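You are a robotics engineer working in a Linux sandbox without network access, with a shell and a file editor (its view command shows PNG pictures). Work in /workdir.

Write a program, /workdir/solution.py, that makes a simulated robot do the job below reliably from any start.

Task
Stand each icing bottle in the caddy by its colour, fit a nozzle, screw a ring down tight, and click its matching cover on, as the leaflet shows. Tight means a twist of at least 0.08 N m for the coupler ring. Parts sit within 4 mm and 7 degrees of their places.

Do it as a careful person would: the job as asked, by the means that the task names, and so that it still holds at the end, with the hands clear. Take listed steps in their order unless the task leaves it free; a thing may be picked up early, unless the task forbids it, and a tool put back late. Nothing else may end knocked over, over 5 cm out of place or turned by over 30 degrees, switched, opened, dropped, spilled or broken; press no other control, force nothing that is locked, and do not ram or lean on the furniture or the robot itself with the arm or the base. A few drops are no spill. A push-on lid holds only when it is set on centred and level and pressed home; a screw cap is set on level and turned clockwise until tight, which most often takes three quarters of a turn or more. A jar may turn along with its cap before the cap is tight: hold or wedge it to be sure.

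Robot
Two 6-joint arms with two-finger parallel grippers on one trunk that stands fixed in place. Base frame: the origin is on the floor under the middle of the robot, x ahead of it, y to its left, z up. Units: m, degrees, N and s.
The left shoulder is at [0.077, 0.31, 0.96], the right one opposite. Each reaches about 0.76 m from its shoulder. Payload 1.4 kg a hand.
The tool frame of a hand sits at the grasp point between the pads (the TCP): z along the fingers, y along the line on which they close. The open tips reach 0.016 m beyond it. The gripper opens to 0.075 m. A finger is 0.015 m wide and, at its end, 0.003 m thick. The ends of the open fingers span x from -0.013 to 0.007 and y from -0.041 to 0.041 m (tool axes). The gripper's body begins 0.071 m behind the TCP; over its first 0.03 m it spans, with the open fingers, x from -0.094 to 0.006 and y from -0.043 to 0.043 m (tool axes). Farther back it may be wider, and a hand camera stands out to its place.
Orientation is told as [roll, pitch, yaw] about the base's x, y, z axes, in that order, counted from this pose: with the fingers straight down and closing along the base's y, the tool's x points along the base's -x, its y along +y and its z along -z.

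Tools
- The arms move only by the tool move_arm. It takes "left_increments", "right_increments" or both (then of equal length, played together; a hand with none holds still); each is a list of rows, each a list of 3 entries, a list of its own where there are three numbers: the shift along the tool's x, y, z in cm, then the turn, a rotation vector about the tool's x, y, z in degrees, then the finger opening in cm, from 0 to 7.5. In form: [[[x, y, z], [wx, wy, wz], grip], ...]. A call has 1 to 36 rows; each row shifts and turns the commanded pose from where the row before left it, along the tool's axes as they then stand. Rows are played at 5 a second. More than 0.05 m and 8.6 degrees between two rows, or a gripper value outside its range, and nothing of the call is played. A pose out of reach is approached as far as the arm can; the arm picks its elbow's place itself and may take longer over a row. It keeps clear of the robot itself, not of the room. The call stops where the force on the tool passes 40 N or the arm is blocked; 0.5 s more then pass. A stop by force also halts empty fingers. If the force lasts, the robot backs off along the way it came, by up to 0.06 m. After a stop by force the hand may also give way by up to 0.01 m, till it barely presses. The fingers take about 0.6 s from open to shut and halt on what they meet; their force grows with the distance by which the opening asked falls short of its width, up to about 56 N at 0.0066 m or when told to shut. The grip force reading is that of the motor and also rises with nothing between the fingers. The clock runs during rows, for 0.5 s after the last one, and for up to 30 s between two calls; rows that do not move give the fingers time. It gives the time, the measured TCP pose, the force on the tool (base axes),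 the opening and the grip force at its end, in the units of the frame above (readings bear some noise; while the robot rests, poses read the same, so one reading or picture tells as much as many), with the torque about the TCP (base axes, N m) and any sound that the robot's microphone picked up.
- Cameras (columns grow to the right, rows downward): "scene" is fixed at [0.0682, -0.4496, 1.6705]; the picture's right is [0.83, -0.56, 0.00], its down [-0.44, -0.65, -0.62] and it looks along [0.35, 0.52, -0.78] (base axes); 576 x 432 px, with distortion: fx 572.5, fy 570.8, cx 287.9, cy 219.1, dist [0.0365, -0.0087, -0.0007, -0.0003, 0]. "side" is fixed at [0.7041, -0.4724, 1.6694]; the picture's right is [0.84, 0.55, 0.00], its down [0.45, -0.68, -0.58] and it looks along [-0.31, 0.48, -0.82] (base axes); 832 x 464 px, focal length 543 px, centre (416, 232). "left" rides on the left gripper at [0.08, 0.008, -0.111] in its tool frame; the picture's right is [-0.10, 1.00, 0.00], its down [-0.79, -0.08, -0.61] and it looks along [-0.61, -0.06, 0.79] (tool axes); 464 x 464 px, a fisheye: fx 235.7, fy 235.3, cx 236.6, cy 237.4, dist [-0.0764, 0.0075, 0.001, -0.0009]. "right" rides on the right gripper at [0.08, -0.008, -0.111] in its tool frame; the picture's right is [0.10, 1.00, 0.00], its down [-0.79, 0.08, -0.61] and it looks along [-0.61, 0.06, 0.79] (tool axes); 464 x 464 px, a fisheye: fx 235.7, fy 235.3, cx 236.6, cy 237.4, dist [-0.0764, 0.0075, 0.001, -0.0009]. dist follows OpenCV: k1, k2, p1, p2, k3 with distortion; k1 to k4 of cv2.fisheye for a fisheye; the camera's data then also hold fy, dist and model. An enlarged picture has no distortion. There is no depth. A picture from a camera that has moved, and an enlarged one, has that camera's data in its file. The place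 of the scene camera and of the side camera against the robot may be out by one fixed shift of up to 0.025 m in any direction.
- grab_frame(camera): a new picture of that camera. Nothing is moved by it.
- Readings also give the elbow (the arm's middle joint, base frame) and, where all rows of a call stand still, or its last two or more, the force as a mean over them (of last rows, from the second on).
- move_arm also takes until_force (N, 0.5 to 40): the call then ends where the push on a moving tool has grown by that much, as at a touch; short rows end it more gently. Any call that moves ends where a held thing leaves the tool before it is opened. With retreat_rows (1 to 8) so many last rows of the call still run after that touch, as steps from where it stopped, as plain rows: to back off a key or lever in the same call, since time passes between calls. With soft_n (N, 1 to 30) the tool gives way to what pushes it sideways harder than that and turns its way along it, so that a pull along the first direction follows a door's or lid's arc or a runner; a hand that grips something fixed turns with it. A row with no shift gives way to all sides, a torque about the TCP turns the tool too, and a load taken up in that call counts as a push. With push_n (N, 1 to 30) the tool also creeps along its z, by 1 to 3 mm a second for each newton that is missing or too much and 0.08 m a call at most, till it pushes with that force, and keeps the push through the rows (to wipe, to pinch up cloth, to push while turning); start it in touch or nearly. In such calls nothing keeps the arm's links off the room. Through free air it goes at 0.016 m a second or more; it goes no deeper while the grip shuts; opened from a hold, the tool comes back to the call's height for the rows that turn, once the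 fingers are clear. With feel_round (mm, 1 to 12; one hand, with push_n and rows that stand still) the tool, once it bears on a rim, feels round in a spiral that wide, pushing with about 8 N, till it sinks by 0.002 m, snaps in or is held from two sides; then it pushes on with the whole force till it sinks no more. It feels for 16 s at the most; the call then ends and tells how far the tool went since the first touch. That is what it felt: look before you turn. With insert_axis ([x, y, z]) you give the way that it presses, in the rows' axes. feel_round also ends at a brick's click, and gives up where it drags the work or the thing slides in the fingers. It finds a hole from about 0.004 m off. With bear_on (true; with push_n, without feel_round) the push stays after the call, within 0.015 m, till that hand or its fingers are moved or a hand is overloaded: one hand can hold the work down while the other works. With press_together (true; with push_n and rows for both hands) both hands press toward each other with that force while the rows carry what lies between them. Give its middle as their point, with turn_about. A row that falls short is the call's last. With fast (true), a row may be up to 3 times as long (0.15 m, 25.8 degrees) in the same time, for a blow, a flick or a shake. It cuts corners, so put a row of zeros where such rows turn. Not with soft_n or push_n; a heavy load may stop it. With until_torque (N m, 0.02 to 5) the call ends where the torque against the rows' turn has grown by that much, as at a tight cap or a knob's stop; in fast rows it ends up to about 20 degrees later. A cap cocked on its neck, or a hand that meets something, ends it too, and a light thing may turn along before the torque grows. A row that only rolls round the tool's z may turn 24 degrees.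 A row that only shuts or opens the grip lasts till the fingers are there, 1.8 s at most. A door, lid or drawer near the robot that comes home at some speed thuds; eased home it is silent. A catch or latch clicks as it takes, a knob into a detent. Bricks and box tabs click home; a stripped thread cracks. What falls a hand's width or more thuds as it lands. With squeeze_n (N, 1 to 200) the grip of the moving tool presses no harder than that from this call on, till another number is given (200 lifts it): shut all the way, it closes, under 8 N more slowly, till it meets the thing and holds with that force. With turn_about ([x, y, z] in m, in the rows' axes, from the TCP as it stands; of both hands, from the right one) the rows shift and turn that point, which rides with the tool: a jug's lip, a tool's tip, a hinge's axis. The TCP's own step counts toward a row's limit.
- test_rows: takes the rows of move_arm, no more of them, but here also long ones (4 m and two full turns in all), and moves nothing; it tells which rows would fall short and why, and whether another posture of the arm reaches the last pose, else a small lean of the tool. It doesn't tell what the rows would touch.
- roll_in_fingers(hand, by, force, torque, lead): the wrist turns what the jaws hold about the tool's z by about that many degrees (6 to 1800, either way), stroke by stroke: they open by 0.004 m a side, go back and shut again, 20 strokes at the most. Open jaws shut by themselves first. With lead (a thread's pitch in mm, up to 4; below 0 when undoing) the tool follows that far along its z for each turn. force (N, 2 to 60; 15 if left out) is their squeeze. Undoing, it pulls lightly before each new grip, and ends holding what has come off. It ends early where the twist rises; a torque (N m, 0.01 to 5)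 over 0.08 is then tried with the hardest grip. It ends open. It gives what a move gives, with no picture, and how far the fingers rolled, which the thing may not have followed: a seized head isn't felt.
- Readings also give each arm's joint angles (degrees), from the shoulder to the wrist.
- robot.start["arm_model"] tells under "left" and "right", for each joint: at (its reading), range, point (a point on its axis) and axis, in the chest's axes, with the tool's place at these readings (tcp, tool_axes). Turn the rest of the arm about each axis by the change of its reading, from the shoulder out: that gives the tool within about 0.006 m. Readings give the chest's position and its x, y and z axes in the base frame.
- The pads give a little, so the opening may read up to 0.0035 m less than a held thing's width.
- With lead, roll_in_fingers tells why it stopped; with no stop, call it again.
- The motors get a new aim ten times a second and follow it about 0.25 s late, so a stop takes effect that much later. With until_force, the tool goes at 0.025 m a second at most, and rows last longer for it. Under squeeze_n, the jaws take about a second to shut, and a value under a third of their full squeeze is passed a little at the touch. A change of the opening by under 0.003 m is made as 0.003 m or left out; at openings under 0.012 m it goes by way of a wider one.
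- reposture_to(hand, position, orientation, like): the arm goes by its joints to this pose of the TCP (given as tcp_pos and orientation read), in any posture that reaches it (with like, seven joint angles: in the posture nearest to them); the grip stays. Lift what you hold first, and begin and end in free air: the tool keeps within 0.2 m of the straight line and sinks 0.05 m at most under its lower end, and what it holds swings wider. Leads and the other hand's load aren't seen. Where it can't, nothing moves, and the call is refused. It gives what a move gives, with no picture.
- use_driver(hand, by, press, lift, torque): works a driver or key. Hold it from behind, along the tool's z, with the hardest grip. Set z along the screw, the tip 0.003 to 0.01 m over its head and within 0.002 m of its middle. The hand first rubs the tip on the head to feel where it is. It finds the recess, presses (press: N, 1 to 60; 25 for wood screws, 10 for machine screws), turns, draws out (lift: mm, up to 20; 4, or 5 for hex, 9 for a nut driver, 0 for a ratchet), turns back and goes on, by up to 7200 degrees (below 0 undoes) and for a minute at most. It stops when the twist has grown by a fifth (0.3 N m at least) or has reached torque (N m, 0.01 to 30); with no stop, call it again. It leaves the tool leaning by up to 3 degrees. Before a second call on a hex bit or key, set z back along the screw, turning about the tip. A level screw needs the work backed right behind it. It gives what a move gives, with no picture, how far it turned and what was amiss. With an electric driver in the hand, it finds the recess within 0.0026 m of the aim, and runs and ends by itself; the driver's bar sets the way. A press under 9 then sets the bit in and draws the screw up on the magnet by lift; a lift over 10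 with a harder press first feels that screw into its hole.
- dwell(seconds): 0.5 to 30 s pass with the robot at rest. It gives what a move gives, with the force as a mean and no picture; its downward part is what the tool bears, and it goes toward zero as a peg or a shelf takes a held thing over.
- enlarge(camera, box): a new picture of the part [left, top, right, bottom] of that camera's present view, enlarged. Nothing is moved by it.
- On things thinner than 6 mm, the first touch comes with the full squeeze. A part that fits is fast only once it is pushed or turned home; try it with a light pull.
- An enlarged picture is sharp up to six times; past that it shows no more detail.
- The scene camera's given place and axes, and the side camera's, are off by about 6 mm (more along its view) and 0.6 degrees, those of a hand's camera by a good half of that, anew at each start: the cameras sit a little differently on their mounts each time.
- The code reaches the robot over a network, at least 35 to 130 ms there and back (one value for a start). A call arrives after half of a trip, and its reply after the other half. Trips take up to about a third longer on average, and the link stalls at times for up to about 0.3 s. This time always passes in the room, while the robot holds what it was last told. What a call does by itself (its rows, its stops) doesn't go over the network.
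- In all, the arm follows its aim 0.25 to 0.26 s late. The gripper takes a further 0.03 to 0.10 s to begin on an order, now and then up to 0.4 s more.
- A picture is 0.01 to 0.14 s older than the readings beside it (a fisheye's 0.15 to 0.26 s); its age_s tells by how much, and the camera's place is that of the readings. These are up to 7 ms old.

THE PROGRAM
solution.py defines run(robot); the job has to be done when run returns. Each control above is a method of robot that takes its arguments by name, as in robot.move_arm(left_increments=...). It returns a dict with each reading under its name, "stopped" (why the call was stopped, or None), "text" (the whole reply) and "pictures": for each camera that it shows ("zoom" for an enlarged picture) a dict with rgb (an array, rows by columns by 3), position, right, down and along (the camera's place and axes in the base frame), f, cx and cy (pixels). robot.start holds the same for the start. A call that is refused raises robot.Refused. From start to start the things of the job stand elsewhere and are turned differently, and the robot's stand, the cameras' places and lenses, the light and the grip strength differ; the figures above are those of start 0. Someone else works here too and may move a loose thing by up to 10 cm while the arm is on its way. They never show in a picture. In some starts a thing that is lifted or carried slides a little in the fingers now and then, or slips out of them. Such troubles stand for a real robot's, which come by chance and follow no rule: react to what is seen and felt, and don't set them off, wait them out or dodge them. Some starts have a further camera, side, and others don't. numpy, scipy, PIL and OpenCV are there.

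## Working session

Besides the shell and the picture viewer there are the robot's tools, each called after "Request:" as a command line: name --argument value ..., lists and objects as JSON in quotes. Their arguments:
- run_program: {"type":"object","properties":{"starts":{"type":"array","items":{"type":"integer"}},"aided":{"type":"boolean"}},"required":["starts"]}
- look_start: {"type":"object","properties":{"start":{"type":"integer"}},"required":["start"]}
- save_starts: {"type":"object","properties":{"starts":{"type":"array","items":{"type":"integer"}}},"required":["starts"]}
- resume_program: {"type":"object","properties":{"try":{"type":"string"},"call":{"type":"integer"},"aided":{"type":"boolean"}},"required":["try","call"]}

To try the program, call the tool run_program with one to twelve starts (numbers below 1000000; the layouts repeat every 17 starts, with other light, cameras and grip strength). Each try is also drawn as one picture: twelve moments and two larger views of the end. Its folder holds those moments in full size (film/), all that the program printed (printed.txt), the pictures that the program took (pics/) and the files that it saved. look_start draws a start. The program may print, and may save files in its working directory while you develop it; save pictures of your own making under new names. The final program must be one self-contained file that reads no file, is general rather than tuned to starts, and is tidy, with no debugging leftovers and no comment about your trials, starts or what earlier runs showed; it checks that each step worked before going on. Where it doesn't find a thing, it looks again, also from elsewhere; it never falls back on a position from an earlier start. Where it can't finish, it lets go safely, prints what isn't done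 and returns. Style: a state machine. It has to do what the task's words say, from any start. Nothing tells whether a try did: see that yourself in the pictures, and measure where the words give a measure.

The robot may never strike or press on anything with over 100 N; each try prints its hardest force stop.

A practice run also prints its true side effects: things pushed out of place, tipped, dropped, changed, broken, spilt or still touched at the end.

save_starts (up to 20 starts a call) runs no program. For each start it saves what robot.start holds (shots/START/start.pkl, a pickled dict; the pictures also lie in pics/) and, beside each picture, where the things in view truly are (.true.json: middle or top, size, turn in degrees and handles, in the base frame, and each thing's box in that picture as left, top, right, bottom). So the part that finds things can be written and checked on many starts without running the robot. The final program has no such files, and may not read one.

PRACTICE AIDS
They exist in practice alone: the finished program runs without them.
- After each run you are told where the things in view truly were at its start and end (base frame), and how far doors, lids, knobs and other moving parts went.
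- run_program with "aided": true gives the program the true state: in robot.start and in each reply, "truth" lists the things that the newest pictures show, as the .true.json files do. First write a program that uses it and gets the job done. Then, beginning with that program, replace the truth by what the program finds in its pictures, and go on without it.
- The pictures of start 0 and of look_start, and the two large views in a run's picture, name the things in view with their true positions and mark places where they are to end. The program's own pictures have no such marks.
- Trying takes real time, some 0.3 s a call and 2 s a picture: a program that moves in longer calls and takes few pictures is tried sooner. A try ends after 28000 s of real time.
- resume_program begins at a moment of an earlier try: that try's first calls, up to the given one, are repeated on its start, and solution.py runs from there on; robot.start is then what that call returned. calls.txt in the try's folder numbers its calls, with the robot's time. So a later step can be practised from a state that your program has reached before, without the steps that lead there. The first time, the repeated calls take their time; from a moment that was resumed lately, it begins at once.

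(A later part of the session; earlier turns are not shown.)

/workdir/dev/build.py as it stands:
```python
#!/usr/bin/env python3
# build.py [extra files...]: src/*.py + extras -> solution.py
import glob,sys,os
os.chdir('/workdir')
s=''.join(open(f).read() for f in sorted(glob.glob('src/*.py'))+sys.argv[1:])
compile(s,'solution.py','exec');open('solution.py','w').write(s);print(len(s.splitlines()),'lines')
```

```bash
cd /workdir && cat src/d_arm.py src/c_filter.py && cat dev/debug.py dev/stop.py dev/x3.py
```

```text
# ---------------------------------------------------------------- one arm

class Trouble(Exception):
    """A step did not work; the state machine decides what to do about it."""


class Link:
    """The robot, its latest readings and what it has heard."""

    def __init__(self, robot):
        self.robot, self.state = robot, robot.start
        self.arms, self.heard, self.settled = [], "", True

    def call(self, control, **arguments):
        try:
            reply = getattr(self.robot, control)(**arguments)
        except self.robot.Refused as refusal:
            raise Trouble(f"{control} was refused: {refusal}")
        self.heard += str(reply.get("heard", ""))
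        self.settled = control != "move_arm"
        if "left_tcp_pos" in reply:
            self.state = reply
            for arm in self.arms:
                arm.refresh()
        return reply


class Arm:
    """Moves one hand to true poses and looks through its camera.

    Rows are steps of a commanded pose that cannot be read, so the arm keeps its own reckoning of it. In free
    air that reckoning is drawn towards the reading, which also makes up for what the soft joints leave over.
    """

    CATCH_UP = 0.5

    def __init__(self, link, belief, side):
        self.link, self.side = link, side
        start = link.state
        self.chain = Chain(start["arm_model"][side], np.array(start["chest position"]))
        self.sign = np.sign(self.chain.base[1])
        self.lens = Picture(start["pictures"][side])
        self.q = self.joints()
        self.command = self.read = self.reading()
        self.grip = min(self.opening, 0.075)
        self.model = Calibration(belief, self.chain, self.read.inverse() @ self.lens.given)
        link.arms.append(self)

    def value(self, name):
        return np.array(self.link.state[f"{self.side}_{name}"], float)

    def joints(self):
        return self.value("joint angles")[Chain.JOINTS] * DEG

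    def reading(self):
        turn = Rotation.from_euler("xyz", self.value("orientation"), degrees=True).as_matrix()
        return Pose(self.value("tcp_pos"), turn @ FINGERS_DOWN)

    def refresh(self):
        self.model.moved(self.joints() - self.q)
        self.q, self.read = self.joints(), self.reading()

    @property
    def opening(self):
        return float(self.value("opening"))

    @property
    def pose(self):
        return self.model.true(self.read, self.q)

    @property
    def camera(self):
        return self.model.camera(self.pose)

    def sensitivity(self, point):
        return self.model.sensitivity(self.pose, self.q, point)

    def camera_sensitivity(self, point):
        H = self.sensitivity(point)
        H[:, self.model.seat] = twist_map(self.camera.p, point, self.pose.R)
        return H

    def bearing(self, point):
        return heading(point - self.chain.base)

    def range(self, point):
        return np.linalg.norm((point - self.chain.base)[:2])

    def posture(self, goal):
        seed = np.r_[self.q[0] + wrap(self.bearing(goal.p) - self.bearing(self.read.p)) / self.chain.axes[0, 2],
                     np.array([30, 90, 50, 90, 0]) * DEG]
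        return self.model.posture(goal, seed)

    def margin(self, goal, push=0):
        """How far that pose is within reach, as an angle; the hand has to stay off the robot's posts and trunk."""
        lens = goal.apply(self.model.mount.p)
        outward = (lens - self.chain.base) @ flat(self.bearing(goal.p))
        by_trunk = goal.p[0] < 0.17 and self.sign * goal.p[1] < 0.28
        if outward < (0.16 if lens[2] < 0.89 else 0.085) or by_trunk or self.range(goal.p) > 0.72:
            return -1.0
        q = self.posture(goal)
        if q is None:
            return -1.0
        return min(self.chain.margin(q), self.chain.margin(self.chain.pressing(q, push)) + 2 * DEG if push else 1.0)

    def readings_for(self, goals):
        """The readings at which the tool is truly at these poses."""
        postures = [self.posture(goal) for goal in [self.pose, *goals]]
        if any(q is None for q in postures):
            raise Trouble(f"a pose is out of the {self.side} arm's reach")
        now, *others = (self.chain.forward(q)[0] for q in postures)
        return [other @ now.inverse() @ self.read for other in others]

    def rows(self, path, step, turn):
        """Rows that take the commanded pose along a path."""
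        rows, here = [], self.command
        for goal in path:
            twist = here.twist_to(goal)
            count = int(max(np.linalg.norm(twist[:3]) / step, np.linalg.norm(twist[3:]) / turn)) + 1
            for _ in range(count):
                rows.append([(here.R.T @ twist[:3] / count * 100).tolist(),
                             (here.R.T @ twist[3:] / count / DEG).tolist(), self.grip * 100])
                here = here.nudged(twist / count)
        return rows

    def play(self, path, step=0.035, turn=8 * DEG, rest=0, **options):
        """Takes the commanded pose along a path. Returns why that was cut short, or None."""
        rows = self.rows(path, step, turn) + [[[0, 0, 0], [0, 0, 0], self.grip * 100]] * rest
        for first in range(0, len(rows), 36):
            reply = self.link.call("move_arm", **{f"{self.side}_increments": rows[first:first + 36]}, **options)
            if reply["stopped"] or "out of reach" in reply["text"]:
                self.command = self.read
                return reply["stopped"] or "out of reach"
        self.command = path[-1] if path else self.command
        return None

    def follow(self, path, **pace):
        """Takes the commanded pose along a path that has to be run to its end."""
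        stop = self.play(path, **pace)
        if stop:
            raise Trouble(f"the {self.side} arm stopped: {stop}")

    @property
    def blocked(self):
        """Whether something holds the hand up."""
        return (self.read.p - self.command.p)[2] > 2.2 * MM and self.value("force")[2] > 5.0

    def go(self, *goals, **pace):
        """Moves through true poses. Returns False if something holds the hand up at the end."""
        self.follow(self.readings_for(goals), **pace)
        if self.blocked:
            return False
        self.command = self.command.nudged(self.CATCH_UP * self.command.twist_to(self.read))
        return True

    def pressing(self, read, force):
        """The command at which the hand, standing at that reading, presses straight down."""
        q = self.chain.solve(read, self.q)
        if q is None:
            raise Trouble(f"a pose is out of the {self.side} arm's reach")
        return self.chain.forward(self.chain.pressing(q, force))[0]

    def creep(self, rest):
        """How far the pressing hand has truly gone sideways from where it stood at that reading."""
        flex = self.chain.flex(self.q, max(self.value("force")[2], 0))
        return (self.read.apply(PINCH) + flex - rest.apply(PINCH)) * [1, 1, 0]

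    def set_grip(self, opening, **options):
        self.grip = opening
        self.play([], rest=2, **options)

    def photograph(self, point=None, radius=None):
        """A whole picture, or an enlarged one of a ball round that point. Pictures lag, so the arms rest first."""
        if not self.link.settled:
            self.link.call("dwell", seconds=0.5)
        if point is None:
            data = self.link.call("grab_frame", camera=self.side)["pictures"][self.side]
        else:
            local = self.camera.local(point)
            half = np.clip(radius / np.linalg.norm(local) * self.lens.focal[0], 36, 110)
            middle = np.clip(self.lens.project(local), half, self.lens.size - half)
            box = [int(v) for v in np.r_[middle - half, middle + half]]
            data = self.link.call("enlarge", camera=self.side, box=box)["pictures"]["zoom"]
        picture = Picture(data)
        self.read = picture.given @ self.model.mount.inverse()
        return picture


# ---------------------------------------------------------------- what is known of the arms and things

def sigmas(across, up, lean, spin):
    """Standard deviations of a twist, from mm and degrees."""
    return np.array([across * MM, across * MM, up * MM, lean * DEG, lean * DEG, spin * DEG])


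class Belief:
    """One Kalman filter over the arms' errors and the poses of the things."""

    def __init__(self):
        self.x, self.P = np.zeros(0), np.zeros((0, 0))

    def add(self, doubt):
        where = slice(len(self.x), len(self.x) + len(doubt))
        self.x, self.P = np.pad(self.x, (0, len(doubt))), np.pad(self.P, (0, len(doubt)))
        self.loosen(where, np.diag(doubt))
        return where

    def loosen(self, where, root, keep=1.0):
        """Keeps that share of what is known of these states and adds the covariance root @ root.T."""
        self.x[where] *= keep
        self.P[where, :] *= np.reshape(keep, (-1, 1))
        self.P[:, where] *= keep
        self.P[where, where] += root @ root.T

    def redefine(self, where, H):
        """Lets these states stand for the errors that H draws from the whole state."""
        change = np.eye(len(self.x))
        change[where] = H
        self.x[where], self.P = 0, change @ self.P @ change.T

    def blank(self):
        return np.zeros((6, len(self.x)))

    def update(self, H, fit, floor):
        gain = self.P @ H.T @ np.linalg.inv(np.eye(6) + fit.info @ (H @ self.P @ H.T + floor))
        self.x += gain @ fit.evidence
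        self.P -= gain @ fit.info @ H @ self.P
        self.P = (self.P + self.P.T) / 2


class Thing:
    """A thing with an estimated pose, relative to its holder (an arm or another thing) if it has one."""

    def __init__(self, belief, shape, colour=None):
        self.belief, self.shape, self.colour = belief, shape, colour
        self.where = belief.add(np.zeros(6))
        self.anchor = self.holder = self.last_place = None
        self.fast = False

    def __str__(self):
        return self.shape.name if self.colour is None else f"{COLOUR_NAMES[self.colour]} {self.shape.name}"

    @property
    def known(self):
        return self.anchor is not None and (not isinstance(self.holder, Thing) or self.holder.known)

    @property
    def in_hand(self):
        return self.holder is not None and not isinstance(self.holder, Thing)

    @property
    def own(self):
        return self.anchor.nudged(self.belief.x[self.where])

    @property
    def pose(self):
        return self.holder.pose @ self.own if self.holder else self.own

    @property
    def middle(self):
        return self.pose.apply(self.shape.middle)

    def root(self, doubt):
        """A square root of the covariance for that doubt; a thing in the hand pivots about the pinch."""
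        return twist_map(PINCH, self.anchor.p, self.anchor.R) * doubt if self.in_hand else np.diag(doubt)

    def put(self, own, doubt, holder=None):
        self.anchor, self.holder = own, holder
        self.belief.loosen(self.where, self.root(doubt), keep=0.0)

    def loosen(self, doubt):
        self.belief.loosen(self.where, self.root(doubt))

    def grip(self, arm, doubt):
        """The closing pads centre the thing between them and square it; what else is known of it stays."""
        pose, tool = self.pose, arm.pose
        apart = self.sensitivity(pose.p) - arm.sensitivity(pose.p)
        self.belief.redefine(self.where, twist_map(pose.p, pose.p, tool.R.T) @ apart)
        hold = tool.inverse() @ pose
        self.anchor, self.holder = squared(Pose(hold.p * [1, 0, 1], turn_onto(UP, hold.axis * [1, 0, 1]))), arm
        self.belief.loosen(self.where, self.root(doubt), keep=np.array([1, 0, 1, 0, 1, 0]))

    def lose(self):
        self.last_place = self.pose.p
        self.anchor = self.holder = None
        self.fast = False

    def sensitivity(self, point):
        """How the state moves the thing, as a twist about that point."""
        H = self.holder.sensitivity(point) if self.holder else self.belief.blank()
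        H[:, self.where] = twist_map(self.pose.p, point, self.holder.pose.R if self.holder else np.eye(3))
        return H


class Calibration:
    """Where one arm's tool and camera truly are, for given readings."""

    STRAY = sigmas(0.6, 0.6, 0.25, 0.25)

    def __init__(self, belief, chain, mount):
        self.belief, self.chain, self.mount = belief, chain, mount
        self.stand = belief.add(sigmas(6, 6, 1.0, 1.0))
        self.offsets = belief.add(np.array([1.0, 1.0, 1.0, 2.5, 2.0, 2.0]) * DEG)
        self.sag = belief.add(np.array([0.001, 0.1, 0.15, 1.0, 1.0, 0.001]) * DEG)
        self.seat = belief.add(sigmas(2.8, 2.8, 0.35, 0.35))
        self.stray = belief.add(self.STRAY)

    def moved(self, change):
        """What the model does not explain is forgotten as the posture changes."""
        keep = np.exp(-np.linalg.norm(change) / 0.8 - 0.01)
        self.belief.loosen(self.stray, np.diag(self.STRAY) * np.sqrt(1 - keep**2), keep)

    def bend(self, q):
        return self.belief.x[self.offsets] + self.belief.x[self.sag] * self.chain.weight_torque(q)

    def true(self, read, q):
        x, chain = self.belief.x, self.chain
        tool = chain.forward(q + self.bend(q))[0] @ chain.forward(q)[0].inverse() @ read
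        return tool.turned(x[self.stand][3:], chain.base).shifted(x[self.stand][:3]).nudged(x[self.stray])

    def posture(self, goal, q):
        """The joint readings, near q, at which the tool is truly at the goal; None if there are none."""
        x = self.belief.x
        plain = goal.nudged(-x[self.stray]).shifted(-x[self.stand][:3]).turned(-x[self.stand][3:], self.chain.base)
        bent = self.chain.solve(plain, q)
        return None if bent is None else bent - self.bend(bent - x[self.offsets])

    def camera(self, tool):
        return tool @ self.mount.nudged(self.belief.x[self.seat])

    def sensitivity(self, tool, q, point):
        H, J = self.belief.blank(), self.chain.jacobian(q, point)
        H[:, self.stand] = twist_map(self.chain.base, point)
        H[:, self.offsets] = J
        H[:, self.sag] = J * self.chain.weight_torque(q)
        H[:, self.stray] = twist_map(tool.p, point)
        return H


# ---- development hooks
import builtins, pickle, time, os
np.set_printoptions(precision=4, suppress=True, linewidth=200)
_LOG = open(os.environ.get('LOGTO', 'log.txt'), 'a')
_N = [0]; _REC = []; _TRUTH = [None]; _T0 = time.time()
def log(*a): builtins.print(*a, file=_LOG, flush=True)
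def print(*a):
    log('PRINT', *a)
    if a[0].startswith(('All', 'Not')): builtins.print(*a)
def mm(v): return (np.asarray(v) * 1e3).round(1).tolist()
def dg(v): return (np.asarray(v) / DEG).round(1).tolist()
_call = Link.call
def _logged(self, control, **k):
    r = _call(self, control, **k); _N[0] += 1
    if control in ('grab_frame', 'enlarge'):
        _TRUTH[0] = r.get('truth'); return r
    for a in self.arms:
        if a.side + '_increments' in k or k.get('hand') == a.side:
            extra = [l for l in r['text'].split('\n') if not l.startswith(('left_', 'right_', 'clock', 'chest', 'left joints', 'right joints'))]
            a._line = (f"#{_N[0]} t{r['clock']} {a.side[0]} n{len(k.get(a.side + '_increments', []))}", {x: y for x, y in k.items() if 'increments' not in x} or '', mm(a.pose.apply(PINCH)), 'F', r[a.side + '_force'], 'T', r[a.side + '_wrist_torque'], 'o', round(a.opening * 1e3, 1), r[a.side + '_gripper_force'], r['stopped'] or '', extra or '')
    return r
Link.call = _logged
_play = Arm.play
def _played(self, path, *a, **k):
    self._line = (); out = _play(self, path, *a, **k)
    log(*self._line, 'lag', mm(self.read.p - self.command.p))
    _REC.append((_N[0], self.side, self.q.copy(), self.command.p, self.command.R, self.read.p, self.read.R, self.value('force'), self.value('wrist_torque')))
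    return out
Arm.play = _played
_update = Belief.update
def _updated(self, H, fit, floor): _update(self, H, fit, floor)
_fit = View.fit; _FITS = []
def _fitted(self, *a, **k):
    f = _fit(self, *a, **k); _FITS.append((self, f)); return f
View.fit = _fitted
_photo = Arm.photograph
def _photographed(self, *a):
    pic = _photo(self, *a); _flush(); pic.n = _N[0]; pic.draw = (255 * (pic.rgb[..., ::-1] / 255.) ** .7).astype(np.uint8).copy(); _PIC.append(pic); return pic
Arm.photograph = _photographed
_PIC = []
def _flush():
    while _PIC:
        pic = _PIC.pop(); os.makedirs('dbg', exist_ok=True); cv2.imwrite(f'dbg/{pic.n:04d}.jpg', pic.draw[::-1, ::-1], [1, 90])
_see = World.see
def _seen(self, arm, picture, thing, **k):
    del _FITS[:]; out = _see(self, arm, picture, thing, **k)
    fits = [(v, f) for v, f in _FITS if f]
    if fits and hasattr(picture, 'draw'):
        v, f = fits[0]; best = max(fits, key=lambda x: x[1].quality)[1]
        if out != HIDDEN or thing.in_hand:
            p = thing.pose; e = ''
            if _TRUTH[0] and out == SEEN:
                c = [t for t in _TRUTH[0] if t['name'].endswith(thing.shape.name) or thing.shape is COVER and 'cover' in t['name']]
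                c = [np.r_[t['centre'][:2], t['foot_top_z'][0]] - np.r_[thing.middle[:2], p.p[2]] for t in c]
                c = min(c, key=np.linalg.norm, default=None)
                if c is not None and np.linalg.norm(c) < .03: e = f'ERR{(-c * 1e3).round().astype(int).tolist()}'
            log(f"   see{arm.side[0]}#{picture.n} {thing}{'*' if thing.in_hand else ''} q" + '/'.join(f'{x.quality:.2f}' for _, x in fits), f"sh{f.share:.2f} n{f.count} d", mm(f.twist[:3]), dg(np.linalg.norm(f.twist[3:])), 'own', mm(thing.own.p), 'lean', dg(angle_between(p.axis, UP)), e, '' if out == SEEN else out.upper())
        for u in v.outline(thing.shape, (f if out == SEEN and len(fits) == 1 else best).pose, 5)[1]:
            x, y = np.round(u).astype(int); picture.draw[y, x] = {SEEN: (0, 255, 0), HIDDEN: (255, 255, 0), MISSING: (0, 0, 255)}[out]
    return out
World.see = _seen
def _wrap(name):
    inner = getattr(Job, name)
    def state(self):
        if os.environ.get('CK', '1') == '1' and name in ('choose', 'lower', 'screw', 'search', 'recover'): save(self, name)
        g = self.grasp
        log(f'== {name} real{time.time() - _T0:.0f}', self.step and (self.step[0].name, COLOUR_NAMES[self.step[1]]), self.part or '',
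            (g.arm.side, 'tilt', dg(np.arctan2(-g.hold.axis[0], -g.hold.axis[2])), 'yaw', dg(g.yaw), round(float(g.score), 2)) if g and name in ('fetch', 'lower') else '', self.spot and ('SPOT', mm(self.spot.foot.p)) or '')
        if STOP(self, name): _flush(); pickle.dump(_REC, open('rec.pkl', 'wb')); return None
        try: return inner(self)
        except Trouble: raise
        except Exception:
            import traceback; log('CRASH', traceback.format_exc()); builtins.print('CRASH'); return None
        finally:
            _flush()
            if name == 'finish': pickle.dump(_REC, open('rec.pkl', 'wb'))
    state.__name__ = name; setattr(Job, name, state)
for _n in ('survey', 'search', 'choose', 'fetch', 'carry', 'lower', 'set_down', 'release', 'inspect', 'press', 'press_on_top', 'screw', 'recover', 'finish', 'review', 'set_upright', 'unscrew'):
    if hasattr(Job, _n): _wrap(_n)
def STOP(job, name): return False
class _P(pickle.Pickler):
    def persistent_id(s, o):
        if isinstance(o, type) and globals().get(o.__name__) is o: return 'g:' + o.__name__
        if isinstance(o, (Lathe, Block)): return 'g:' + o.name.upper()
        if o is s.robot: return 'robot'
def save(job, name):
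    os.makedirs('ck', exist_ok=True); link = job.world.link; state = link.state
    link.state = {k: v for k, v in state.items() if k != 'pictures'}
    for a in job.world.arms: a.lens.soft = a.lens.rgb = a.lens.classes = None
    with open(f'ck/{_N[0]:04d}_{name}.ck', 'wb') as f:
        p = _P(f); p.robot = link.robot; p.dump((job, _N[0]))
    link.state = state
def load(robot, path):
    class U(pickle.Unpickler):
        def persistent_load(s, i): return robot if i == 'robot' else globals()[i[2:]]
    job, _N[0] = U(open(path, 'rb')).load(); return job
def resume(robot, path):
    job = load(robot, path); job.survey = getattr(job, path.split('/')[-1][5:-3]); job.run()
def STOP(job, name): return job.troubles > 10 or name == 'search' and job.searches[job.sought()[0]] >= 1 and job.sought()[0].last_place is not None
_see_all = World.see_all
_REL = {}
def _seen_all(self, arm, picture):
    T = _TRUTH[0] or []; out = []
    for b in T:
        if b['name'].endswith('bottle'):
            for r in T:
                if r['name'].endswith('ring') and np.hypot(*(np.array(r['centre'][:2]) - b['centre'][:2])) < .008 and r['centre'][2] < .842:
                    rel = int(wrap((r['yaw'] - b['yaw']) * DEG) / DEG); c = b['name'][:2]
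                    if _REL.get(c) is None or abs(wrap((rel - _REL[c]) * DEG)) > 1.5 * DEG: out.append(f"{c} {rel} z{r['centre'][2]}"); _REL[c] = rel
    if out: log('REL', picture.n, *out)
    return _see_all(self, arm, picture)
World.see_all = _seen_all
```

```bash
cd /workdir && python3 dev/build.py dev/debug.py dev/stop.py dev/x3.py && python3 -c "import solution" && cp -r src /tmp/src_ctx7_start
```

```text
2147 lines
```

Request:
run_program --starts '[117,118,119,120,121,122,123,124]' --aided true

```text
start 117: the program ran to its end; ended at 1726 s after 1332 calls; force stops 0; side effects: none; picture: runs/026_start117/film.png
truly, at the start (base frame, m): bottle caddy middle [0.513, 0.039, 0.754], turned -95.0 degrees; pink icing bottle middle [0.49, 0.313, 0.787], turned -46.0 degrees; piping nozzle middle [0.321, -0.183, 0.76], turned -78.0 degrees; yellow icing bottle middle [0.476, 0.251, 0.787], turned -176.0 degrees; piping nozzle middle [0.371, -0.173, 0.76], turned -78.0 degrees; green icing bottle middle [0.393, 0.329, 0.787], turned 22.0 degrees; piping nozzle middle [0.421, -0.162, 0.76], turned -78.0 degrees; blue icing bottle middle [0.604, 0.463, 0.787], turned 160.0 degrees; piping nozzle middle [0.471, -0.152, 0.76], turned -78.0 degrees; coupler ring middle [0.332, -0.232, 0.752], turned -78.0 degrees; pink nozzle cover middle [0.442, -0.26, 0.754], turned -78.0 degrees; coupler ring middle [0.382, -0.222, 0.752], turned -78.0 degrees; yellow nozzle cover middle [0.342, -0.281, 0.754], turned -78.0 degrees; coupler ring middle [0.432, -0.211, 0.752], turned -78.0 degrees; green nozzle cover middle [0.492, -0.25, 0.754], turned -78.0 degrees; coupler ring middle [0.481, -0.201, 0.752], turned -78.0 degrees
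truly, at the end (base frame, m): bottle caddy middle [0.515, 0.039, 0.754], turned -95.0 degrees; pink icing bottle middle [0.525, 0.138, 0.795], turned -111.0 degrees; piping nozzle middle [0.506, -0.06, 0.848], turned -110.0 degrees; yellow icing bottle middle [0.52, 0.072, 0.795], turned 48.0 degrees; piping nozzle middle [0.513, 0.006, 0.848], turned -71.0 degrees; green icing bottle middle [0.513, 0.006, 0.795], turned -14.0 degrees; piping nozzle middle [0.52, 0.072, 0.848], turned -157.0 degrees; blue icing bottle middle [0.506, -0.06, 0.795], turned 73.0 degrees; piping nozzle middle [0.525, 0.138, 0.848], turned -91.0 degrees; coupler ring middle [0.506, -0.06, 0.83], turned 68.0 degrees; pink nozzle cover middle [0.525, 0.138, 0.863], turned -40.0 degrees; coupler ring middle [0.513, 0.006, 0.83], turned 110.0 degrees; yellow nozzle cover middle [0.52, 0.072, 0.863], turned -41.0 degrees; coupler ring middle [0.52, 0.072, 0.83], turned 17.0 degrees; green nozzle cover middle [0.513, 0.006, 0.863], turned -52.0 degrees; coupler ring middle [0.525, 0.138, 0.83], turned 100.0 degrees
All four bottles are fitted.

start 118: the program ran to its end; ended at 1800 s after 1367 calls; force stops 0; side effects: none; picture: runs/026_start118/film.png
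truly, at the start (base frame, m): bottle caddy middle [0.392, 0.05, 0.754], turned 62.0 degrees; pink icing bottle middle [0.321, 0.37, 0.787], turned 145.0 degrees; piping nozzle middle [0.284, -0.141, 0.76], turned -105.0 degrees; yellow icing bottle middle [0.43, 0.325, 0.787], turned -174.0 degrees; piping nozzle middle [0.334, -0.154, 0.76], turned -105.0 degrees; green icing bottle middle [0.384, 0.247, 0.787], turned -101.0 degrees; piping nozzle middle [0.383, -0.167, 0.76], turned -105.0 degrees; blue icing bottle middle [0.553, 0.338, 0.787], turned 108.0 degrees; piping nozzle middle [0.433, -0.18, 0.76], turned -105.0 degrees; coupler ring middle [0.272, -0.19, 0.752], turned -105.0 degrees; pink nozzle cover middle [0.358, -0.264, 0.754], turned -105.0 degrees; coupler ring middle [0.321, -0.202, 0.752], turned -105.0 degrees; yellow nozzle cover middle [0.259, -0.238, 0.754], turned -105.0 degrees; coupler ring middle [0.371, -0.215, 0.752], turned -105.0 degrees; green nozzle cover middle [0.407, -0.276, 0.754], turned -105.0 degrees; coupler ring middle [0.42, -0.228, 0.752], turned -105.0 degrees
truly, at the end (base frame, m): bottle caddy middle [0.392, 0.052, 0.754], turned 62.0 degrees; pink icing bottle middle [0.344, -0.036, 0.795], turned 27.0 degrees; piping nozzle middle [0.344, -0.037, 0.848], turned -142.0 degrees; yellow icing bottle middle [0.376, 0.022, 0.795], turned 80.0 degrees; piping nozzle middle [0.376, 0.022, 0.848], turned -145.0 degrees; green icing bottle middle [0.407, 0.081, 0.795], turned -175.0 degrees; piping nozzle middle [0.406, 0.081, 0.848], turned -136.0 degrees; blue icing bottle middle [0.44, 0.139, 0.795], turned 30.0 degrees; piping nozzle middle [0.439, 0.139, 0.848], turned -134.0 degrees; coupler ring middle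 [0.344, -0.036, 0.83], turned 39.0 degrees; pink nozzle cover middle [0.344, -0.037, 0.863], turned -68.0 degrees; coupler ring middle [0.376, 0.022, 0.83], turned 40.0 degrees; yellow nozzle cover middle [0.376, 0.022, 0.863], turned -88.0 degrees; coupler ring middle [0.407, 0.081, 0.83], turned 55.0 degrees; green nozzle cover middle [0.406, 0.081, 0.863], turned -57.0 degrees; coupler ring middle [0.44, 0.139, 0.83], turned 63.0 degrees
All four bottles are fitted.

start 119: the program ran to its end; ended at 1943 s after 1397 calls; force stops 0; side effects: none; picture: runs/026_start119/film.png
truly, at the start (base frame, m): bottle caddy middle [0.505, 0.102, 0.754], turned 66.0 degrees; pink icing bottle middle [0.522, 0.415, 0.787], turned 156.0 degrees; piping nozzle middle [0.419, -0.138, 0.76], turned -91.0 degrees; yellow icing bottle middle [0.505, 0.334, 0.787], turned 104.0 degrees; piping nozzle middle [0.47, -0.138, 0.76], turned -91.0 degrees; green icing bottle middle [0.417, 0.399, 0.787], turned -15.0 degrees; piping nozzle middle [0.521, -0.139, 0.76], turned -91.0 degrees; blue icing bottle middle [0.554, 0.484, 0.787], turned -73.0 degrees; piping nozzle middle [0.572, -0.14, 0.76], turned -91.0 degrees; coupler ring middle [0.418, -0.188, 0.752], turned -91.0 degrees; pink nozzle cover middle [0.52, -0.239, 0.754], turned -91.0 degrees; coupler ring middle [0.469, -0.188, 0.752], turned -91.0 degrees; yellow nozzle cover middle [0.418, -0.238, 0.754], turned -91.0 degrees; coupler ring middle [0.52, -0.189, 0.752], turned -91.0 degrees; green nozzle cover middle [0.571, -0.24, 0.754], turned -91.0 degrees; coupler ring middle [0.571, -0.19, 0.752], turned -91.0 degrees
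truly, at the end (base frame, m): bottle caddy middle [0.504, 0.104, 0.754], turned 66.0 degrees; pink icing bottle middle [0.462, 0.013, 0.795], turned 55.0 degrees; piping nozzle middle [0.462, 0.013, 0.848], turned -123.0 degrees; yellow icing bottle middle [0.489, 0.073, 0.795], turned 17.0 degrees; piping nozzle middle [0.489, 0.073, 0.848], turned -125.0 degrees; green icing bottle middle [0.516, 0.133, 0.795], turned -102.0 degrees; piping nozzle middle [0.545, 0.196, 0.848], turned -128.0 degrees; blue icing bottle middle [0.544, 0.196, 0.795], turned -159.0 degrees; piping nozzle middle [0.516, 0.134, 0.848], turned -135.0 degrees; coupler ring middle [0.462, 0.013, 0.83], turned 58.0 degrees; pink nozzle cover middle [0.462, 0.013, 0.863], turned -66.0 degrees; coupler ring middle [0.544, 0.196, 0.83], turned 59.0 degrees; yellow nozzle cover middle [0.489, 0.073, 0.863], turned -63.0 degrees; coupler ring middle [0.489, 0.073, 0.83], turned 62.0 degrees; green nozzle cover middle [0.516, 0.134, 0.863], turned -68.0 degrees; coupler ring middle [0.516, 0.133, 0.83], turned 98.0 degrees
All four bottles are fitted.

start 120: the program ran to its end; ended at 379 s after 348 calls; force stops 0; side effects: none; picture: runs/026_start120/film.png
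truly, at the start (base frame, m): bottle caddy middle [0.421, 0.087, 0.754], turned -91.0 degrees; pink icing bottle middle [0.246, 0.415, 0.787], turned 135.0 degrees; piping nozzle middle [0.27, -0.102, 0.76], turned -102.0 degrees; yellow icing bottle middle [0.312, 0.24, 0.787], turned 68.0 degrees; piping nozzle middle [0.32, -0.113, 0.76], turned -102.0 degrees; green icing bottle middle [0.209, 0.348, 0.787], turned 68.0 degrees; piping nozzle middle [0.37, -0.123, 0.76], turned -102.0 degrees; blue icing bottle middle [0.379, 0.396, 0.787], turned -51.0 degrees; piping nozzle middle [0.42, -0.134, 0.76], turned -102.0 degrees; coupler ring middle [0.26, -0.151, 0.752], turned -102.0 degrees; pink nozzle cover middle [0.349, -0.221, 0.754], turned -102.0 degrees; coupler ring middle [0.309, -0.161, 0.752], turned -102.0 degrees; yellow nozzle cover middle [0.249, -0.199, 0.754], turned -102.0 degrees; coupler ring middle [0.359, -0.172, 0.752], turned -102.0 degrees; green nozzle cover middle [0.398, -0.232, 0.754], turned -102.0 degrees; coupler ring middle [0.409, -0.183, 0.752], turned -102.0 degrees
truly, at the end (base frame, m): bottle caddy middle [0.421, 0.087, 0.754], turned -91.0 degrees; pink icing bottle middle [0.423, 0.187, 0.795], turned 86.0 degrees; piping nozzle middle [0.27, -0.102, 0.76], turned -102.0 degrees; yellow icing bottle middle [0.421, 0.12, 0.795], turned 55.0 degrees; piping nozzle middle [0.32, -0.113, 0.76], turned -102.0 degrees; green icing bottle middle [0.209, 0.348, 0.787], turned 68.0 degrees; piping nozzle middle [0.37, -0.123, 0.76], turned -102.0 degrees; blue icing bottle middle [0.419, -0.011, 0.795], turned -109.0 degrees; piping nozzle middle [0.42, -0.134, 0.76], turned -102.0 degrees; coupler ring middle [0.26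, -0.151, 0.752], turned -102.0 degrees; pink nozzle cover middle [0.349, -0.221, 0.754], turned -102.0 degrees; coupler ring middle [0.309, -0.161, 0.752], turned -102.0 degrees; yellow nozzle cover middle [0.249, -0.199, 0.754], turned -102.0 degrees; coupler ring middle [0.359, -0.172, 0.752], turned -102.0 degrees; green nozzle cover middle [0.398, -0.232, 0.754], turned -102.0 degrees; coupler ring middle [0.409, -0.183, 0.752], turned -102.0 degrees

start 121: the program ran to its end; ended at 2018 s after 1524 calls; force stops 0; side effects: none; picture: runs/026_start121/film.png
truly, at the start (base frame, m): bottle caddy middle [0.542, 0.113, 0.754], turned -85.0 degrees; pink icing bottle middle [0.356, 0.444, 0.787], turned 150.0 degrees; piping nozzle middle [0.462, -0.129, 0.76], turned -72.0 degrees; yellow icing bottle middle [0.449, 0.282, 0.787], turned -168.0 degrees; piping nozzle middle [0.511, -0.114, 0.76], turned -72.0 degrees; green icing bottle middle [0.405, 0.204, 0.787], turned 80.0 degrees; piping nozzle middle [0.559, -0.098, 0.76], turned -72.0 degrees; blue icing bottle middle [0.453, 0.412, 0.787], turned 97.0 degrees; piping nozzle middle [0.608, -0.082, 0.76], turned -72.0 degrees; coupler ring middle [0.477, -0.177, 0.752], turned -72.0 degrees; pink nozzle cover middle [0.59, -0.193, 0.754], turned -72.0 degrees; coupler ring middle [0.526, -0.161, 0.752], turned -72.0 degrees; yellow nozzle cover middle [0.493, -0.224, 0.754], turned -72.0 degrees; coupler ring middle [0.575, -0.146, 0.752], turned -72.0 degrees; green nozzle cover middle [0.638, -0.178, 0.754], turned -72.0 degrees; coupler ring middle [0.623, -0.13, 0.752], turned -72.0 degrees
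truly, at the end (base frame, m): bottle caddy middle [0.544, 0.114, 0.754], turned -85.0 degrees; pink icing bottle middle [0.533, 0.214, 0.795], turned 67.0 degrees; piping nozzle middle [0.552, 0.015, 0.848], turned -96.0 degrees; yellow icing bottle middle [0.54, 0.148, 0.795], turned 146.0 degrees; piping nozzle middle [0.548, 0.08, 0.848], turned -94.0 degrees; green icing bottle middle [0.548, 0.081, 0.795], turned 23.0 degrees; piping nozzle middle [0.534, 0.214, 0.848], turned -93.0 degrees; blue icing bottle middle [0.553, 0.015, 0.795], turned -6.0 degrees; piping nozzle middle [0.54, 0.148, 0.848], turned -65.0 degrees; coupler ring middle [0.553, 0.015, 0.83], turned 83.0 degrees; pink nozzle cover middle [0.534, 0.214, 0.863], turned -8.0 degrees; coupler ring middle [0.533, 0.214, 0.83], turned 109.0 degrees; yellow nozzle cover middle [0.54, 0.148, 0.863], turned -6.0 degrees; coupler ring middle [0.548, 0.081, 0.83], turned 87.0 degrees; green nozzle cover middle [0.548, 0.08, 0.863], turned -47.0 degrees; coupler ring middle [0.54, 0.148, 0.83], turned 114.0 degrees
All four bottles are fitted.

start 122: the program ran to its end; ended at 1889 s after 1424 calls; force stops 0; side effects: none; picture: runs/026_start122/film.png
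truly, at the start (base frame, m): bottle caddy middle [0.482, 0.063, 0.754], turned -75.0 degrees; pink icing bottle middle [0.329, 0.368, 0.787], turned -178.0 degrees; piping nozzle middle [0.372, -0.166, 0.76], turned -97.0 degrees; yellow icing bottle middle [0.378, 0.251, 0.787], turned -86.0 degrees; piping nozzle middle [0.423, -0.172, 0.76], turned -97.0 degrees; green icing bottle middle [0.392, 0.382, 0.787], turned 115.0 degrees; piping nozzle middle [0.473, -0.179, 0.76], turned -97.0 degrees; blue icing bottle middle [0.47, 0.249, 0.787], turned 79.0 degrees; piping nozzle middle [0.524, -0.185, 0.76], turned -97.0 degrees; coupler ring middle [0.366, -0.215, 0.752], turned -97.0 degrees; pink nozzle cover middle [0.461, -0.278, 0.754], turned -97.0 degrees; coupler ring middle [0.416, -0.222, 0.752], turned -97.0 degrees; yellow nozzle cover middle [0.359, -0.265, 0.754], turned -97.0 degrees; coupler ring middle [0.467, -0.228, 0.752], turned -97.0 degrees; green nozzle cover middle [0.511, -0.284, 0.754], turned -97.0 degrees; coupler ring middle [0.518, -0.235, 0.752], turned -97.0 degrees
truly, at the end (base frame, m): bottle caddy middle [0.483, 0.064, 0.754], turned -75.0 degrees; pink icing bottle middle [0.457, 0.16, 0.795], turned 101.0 degrees; piping nozzle middle [0.508, -0.031, 0.848], turned -153.0 degrees; yellow icing bottle middle [0.475, 0.097, 0.795], turned -152.0 degrees; piping nozzle middle [0.492, 0.034, 0.848], turned -118.0 degrees; green icing bottle middle [0.492, 0.034, 0.795], turned 22.0 degrees; piping nozzle middle [0.475, 0.097, 0.848], turned -118.0 degrees; blue icing bottle middle [0.508, -0.031, 0.795], turned 2.0 degrees; piping nozzle middle [0.458, 0.16, 0.848], turned -104.0 degrees; coupler ring middle [0.508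, -0.031, 0.83], turned 53.0 degrees; pink nozzle cover middle [0.458, 0.16, 0.863], turned -51.0 degrees; coupler ring middle [0.492, 0.034, 0.83], turned 69.0 degrees; yellow nozzle cover middle [0.475, 0.097, 0.863], turned -61.0 degrees; coupler ring middle [0.475, 0.097, 0.83], turned 69.0 degrees; green nozzle cover middle [0.492, 0.034, 0.863], turned -62.0 degrees; coupler ring middle [0.457, 0.16, 0.83], turned 77.0 degrees
All four bottles are fitted.

start 123: the program ran to its end; ended at 553 s after 446 calls; force stops 0; side effects: none; picture: runs/026_start123/film.png
truly, at the start (base frame, m): bottle caddy middle [0.513, -0.008, 0.754], turned -85.0 degrees; pink icing bottle middle [0.509, 0.334, 0.787], turned 8.0 degrees; piping nozzle middle [0.321, -0.206, 0.76], turned -92.0 degrees; yellow icing bottle middle [0.514, 0.191, 0.787], turned 64.0 degrees; piping nozzle middle [0.372, -0.207, 0.76], turned -92.0 degrees; green icing bottle middle [0.383, 0.212, 0.787], turned 92.0 degrees; piping nozzle middle [0.423, -0.209, 0.76], turned -92.0 degrees; blue icing bottle middle [0.535, 0.258, 0.787], turned 146.0 degrees; piping nozzle middle [0.474, -0.21, 0.76], turned -92.0 degrees; coupler ring middle [0.319, -0.256, 0.752], turned -92.0 degrees; pink nozzle cover middle [0.42, -0.309, 0.754], turned -92.0 degrees; coupler ring middle [0.37, -0.257, 0.752], turned -92.0 degrees; yellow nozzle cover middle [0.318, -0.306, 0.754], turned -92.0 degrees; coupler ring middle [0.421, -0.259, 0.752], turned -92.0 degrees; green nozzle cover middle [0.471, -0.31, 0.754], turned -92.0 degrees; coupler ring middle [0.472, -0.26, 0.752], turned -92.0 degrees
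truly, at the end (base frame, m): bottle caddy middle [0.513, -0.008, 0.754], turned -85.0 degrees; pink icing bottle middle [0.504, 0.089, 0.795], turned -22.0 degrees; piping nozzle middle [0.419, 0.05, 0.756], turned -73.0 degrees; yellow icing bottle middle [0.511, 0.025, 0.795], turned 47.0 degrees; piping nozzle middle [0.517, -0.041, 0.848], turned -79.0 degrees; green icing bottle middle [0.517, -0.041, 0.795], turned 63.0 degrees; piping nozzle middle [0.511, 0.025, 0.848], turned -71.0 degrees; blue icing bottle middle [0.522, -0.108, 0.795], turned 141.0 degrees; piping nozzle middle [0.504, 0.089, 0.848], turned -64.0 degrees; coupler ring middle [0.319, -0.256, 0.752], turned -92.0 degrees; pink nozzle cover middle [0.42, -0.309, 0.754], turned -92.0 degrees; coupler ring middle [0.37, -0.257, 0.752], turned -92.0 degrees; yellow nozzle cover middle [0.318, -0.306, 0.754], turned -92.0 degrees; coupler ring middle [0.421, -0.259, 0.752], turned -92.0 degrees; green nozzle cover middle [0.471, -0.31, 0.754], turned -92.0 degrees; coupler ring middle [0.472, -0.26, 0.752], turned -92.0 degrees

start 124: the program ran to its end; ended at 1780 s after 1355 calls; force stops 0; side effects: none; picture: runs/026_start124/film.png
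truly, at the start (base frame, m): bottle caddy middle [0.527, 0.159, 0.754], turned -94.0 degrees; pink icing bottle middle [0.484, 0.457, 0.787], turned -160.0 degrees; piping nozzle middle [0.397, -0.031, 0.76], turned -97.0 degrees; yellow icing bottle middle [0.525, 0.378, 0.787], turned -109.0 degrees; piping nozzle middle [0.448, -0.037, 0.76], turned -97.0 degrees; green icing bottle middle [0.38, 0.138, 0.787], turned 165.0 degrees; piping nozzle middle [0.498, -0.043, 0.76], turned -97.0 degrees; blue icing bottle middle [0.694, 0.395, 0.787], turned -10.0 degrees; piping nozzle middle [0.549, -0.049, 0.76], turned -97.0 degrees; coupler ring middle [0.391, -0.081, 0.752], turned -97.0 degrees; pink nozzle cover middle [0.487, -0.142, 0.754], turned -97.0 degrees; coupler ring middle [0.442, -0.087, 0.752], turned -97.0 degrees; yellow nozzle cover middle [0.385, -0.13, 0.754], turned -97.0 degrees; coupler ring middle [0.493, -0.092, 0.752], turned -97.0 degrees; green nozzle cover middle [0.537, -0.148, 0.754], turned -97.0 degrees; coupler ring middle [0.543, -0.098, 0.752], turned -97.0 degrees
truly, at the end (base frame, m): bottle caddy middle [0.526, 0.159, 0.754], turned -94.0 degrees; pink icing bottle middle [0.533, 0.259, 0.795], turned 128.0 degrees; piping nozzle middle [0.519, 0.062, 0.848], turned -123.0 degrees; yellow icing bottle middle [0.529, 0.192, 0.795], turned -179.0 degrees; piping nozzle middle [0.524, 0.127, 0.848], turned -122.0 degrees; green icing bottle middle [0.524, 0.126, 0.795], turned 118.0 degrees; piping nozzle middle [0.529, 0.192, 0.848], turned -107.0 degrees; blue icing bottle middle [0.519, 0.062, 0.795], turned -64.0 degrees; piping nozzle middle [0.533, 0.259, 0.848], turned -110.0 degrees; coupler ring middle [0.519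, 0.062, 0.83], turned 58.0 degrees; pink nozzle cover middle [0.533, 0.259, 0.863], turned -54.0 degrees; coupler ring middle [0.524, 0.126, 0.83], turned 55.0 degrees; yellow nozzle cover middle [0.529, 0.192, 0.863], turned -57.0 degrees; coupler ring middle [0.529, 0.192, 0.83], turned 77.0 degrees; green nozzle cover middle [0.524, 0.127, 0.863], turned -72.0 degrees; coupler ring middle [0.533, 0.259, 0.83], turned 72.0 degrees
All four bottles are fitted.
```

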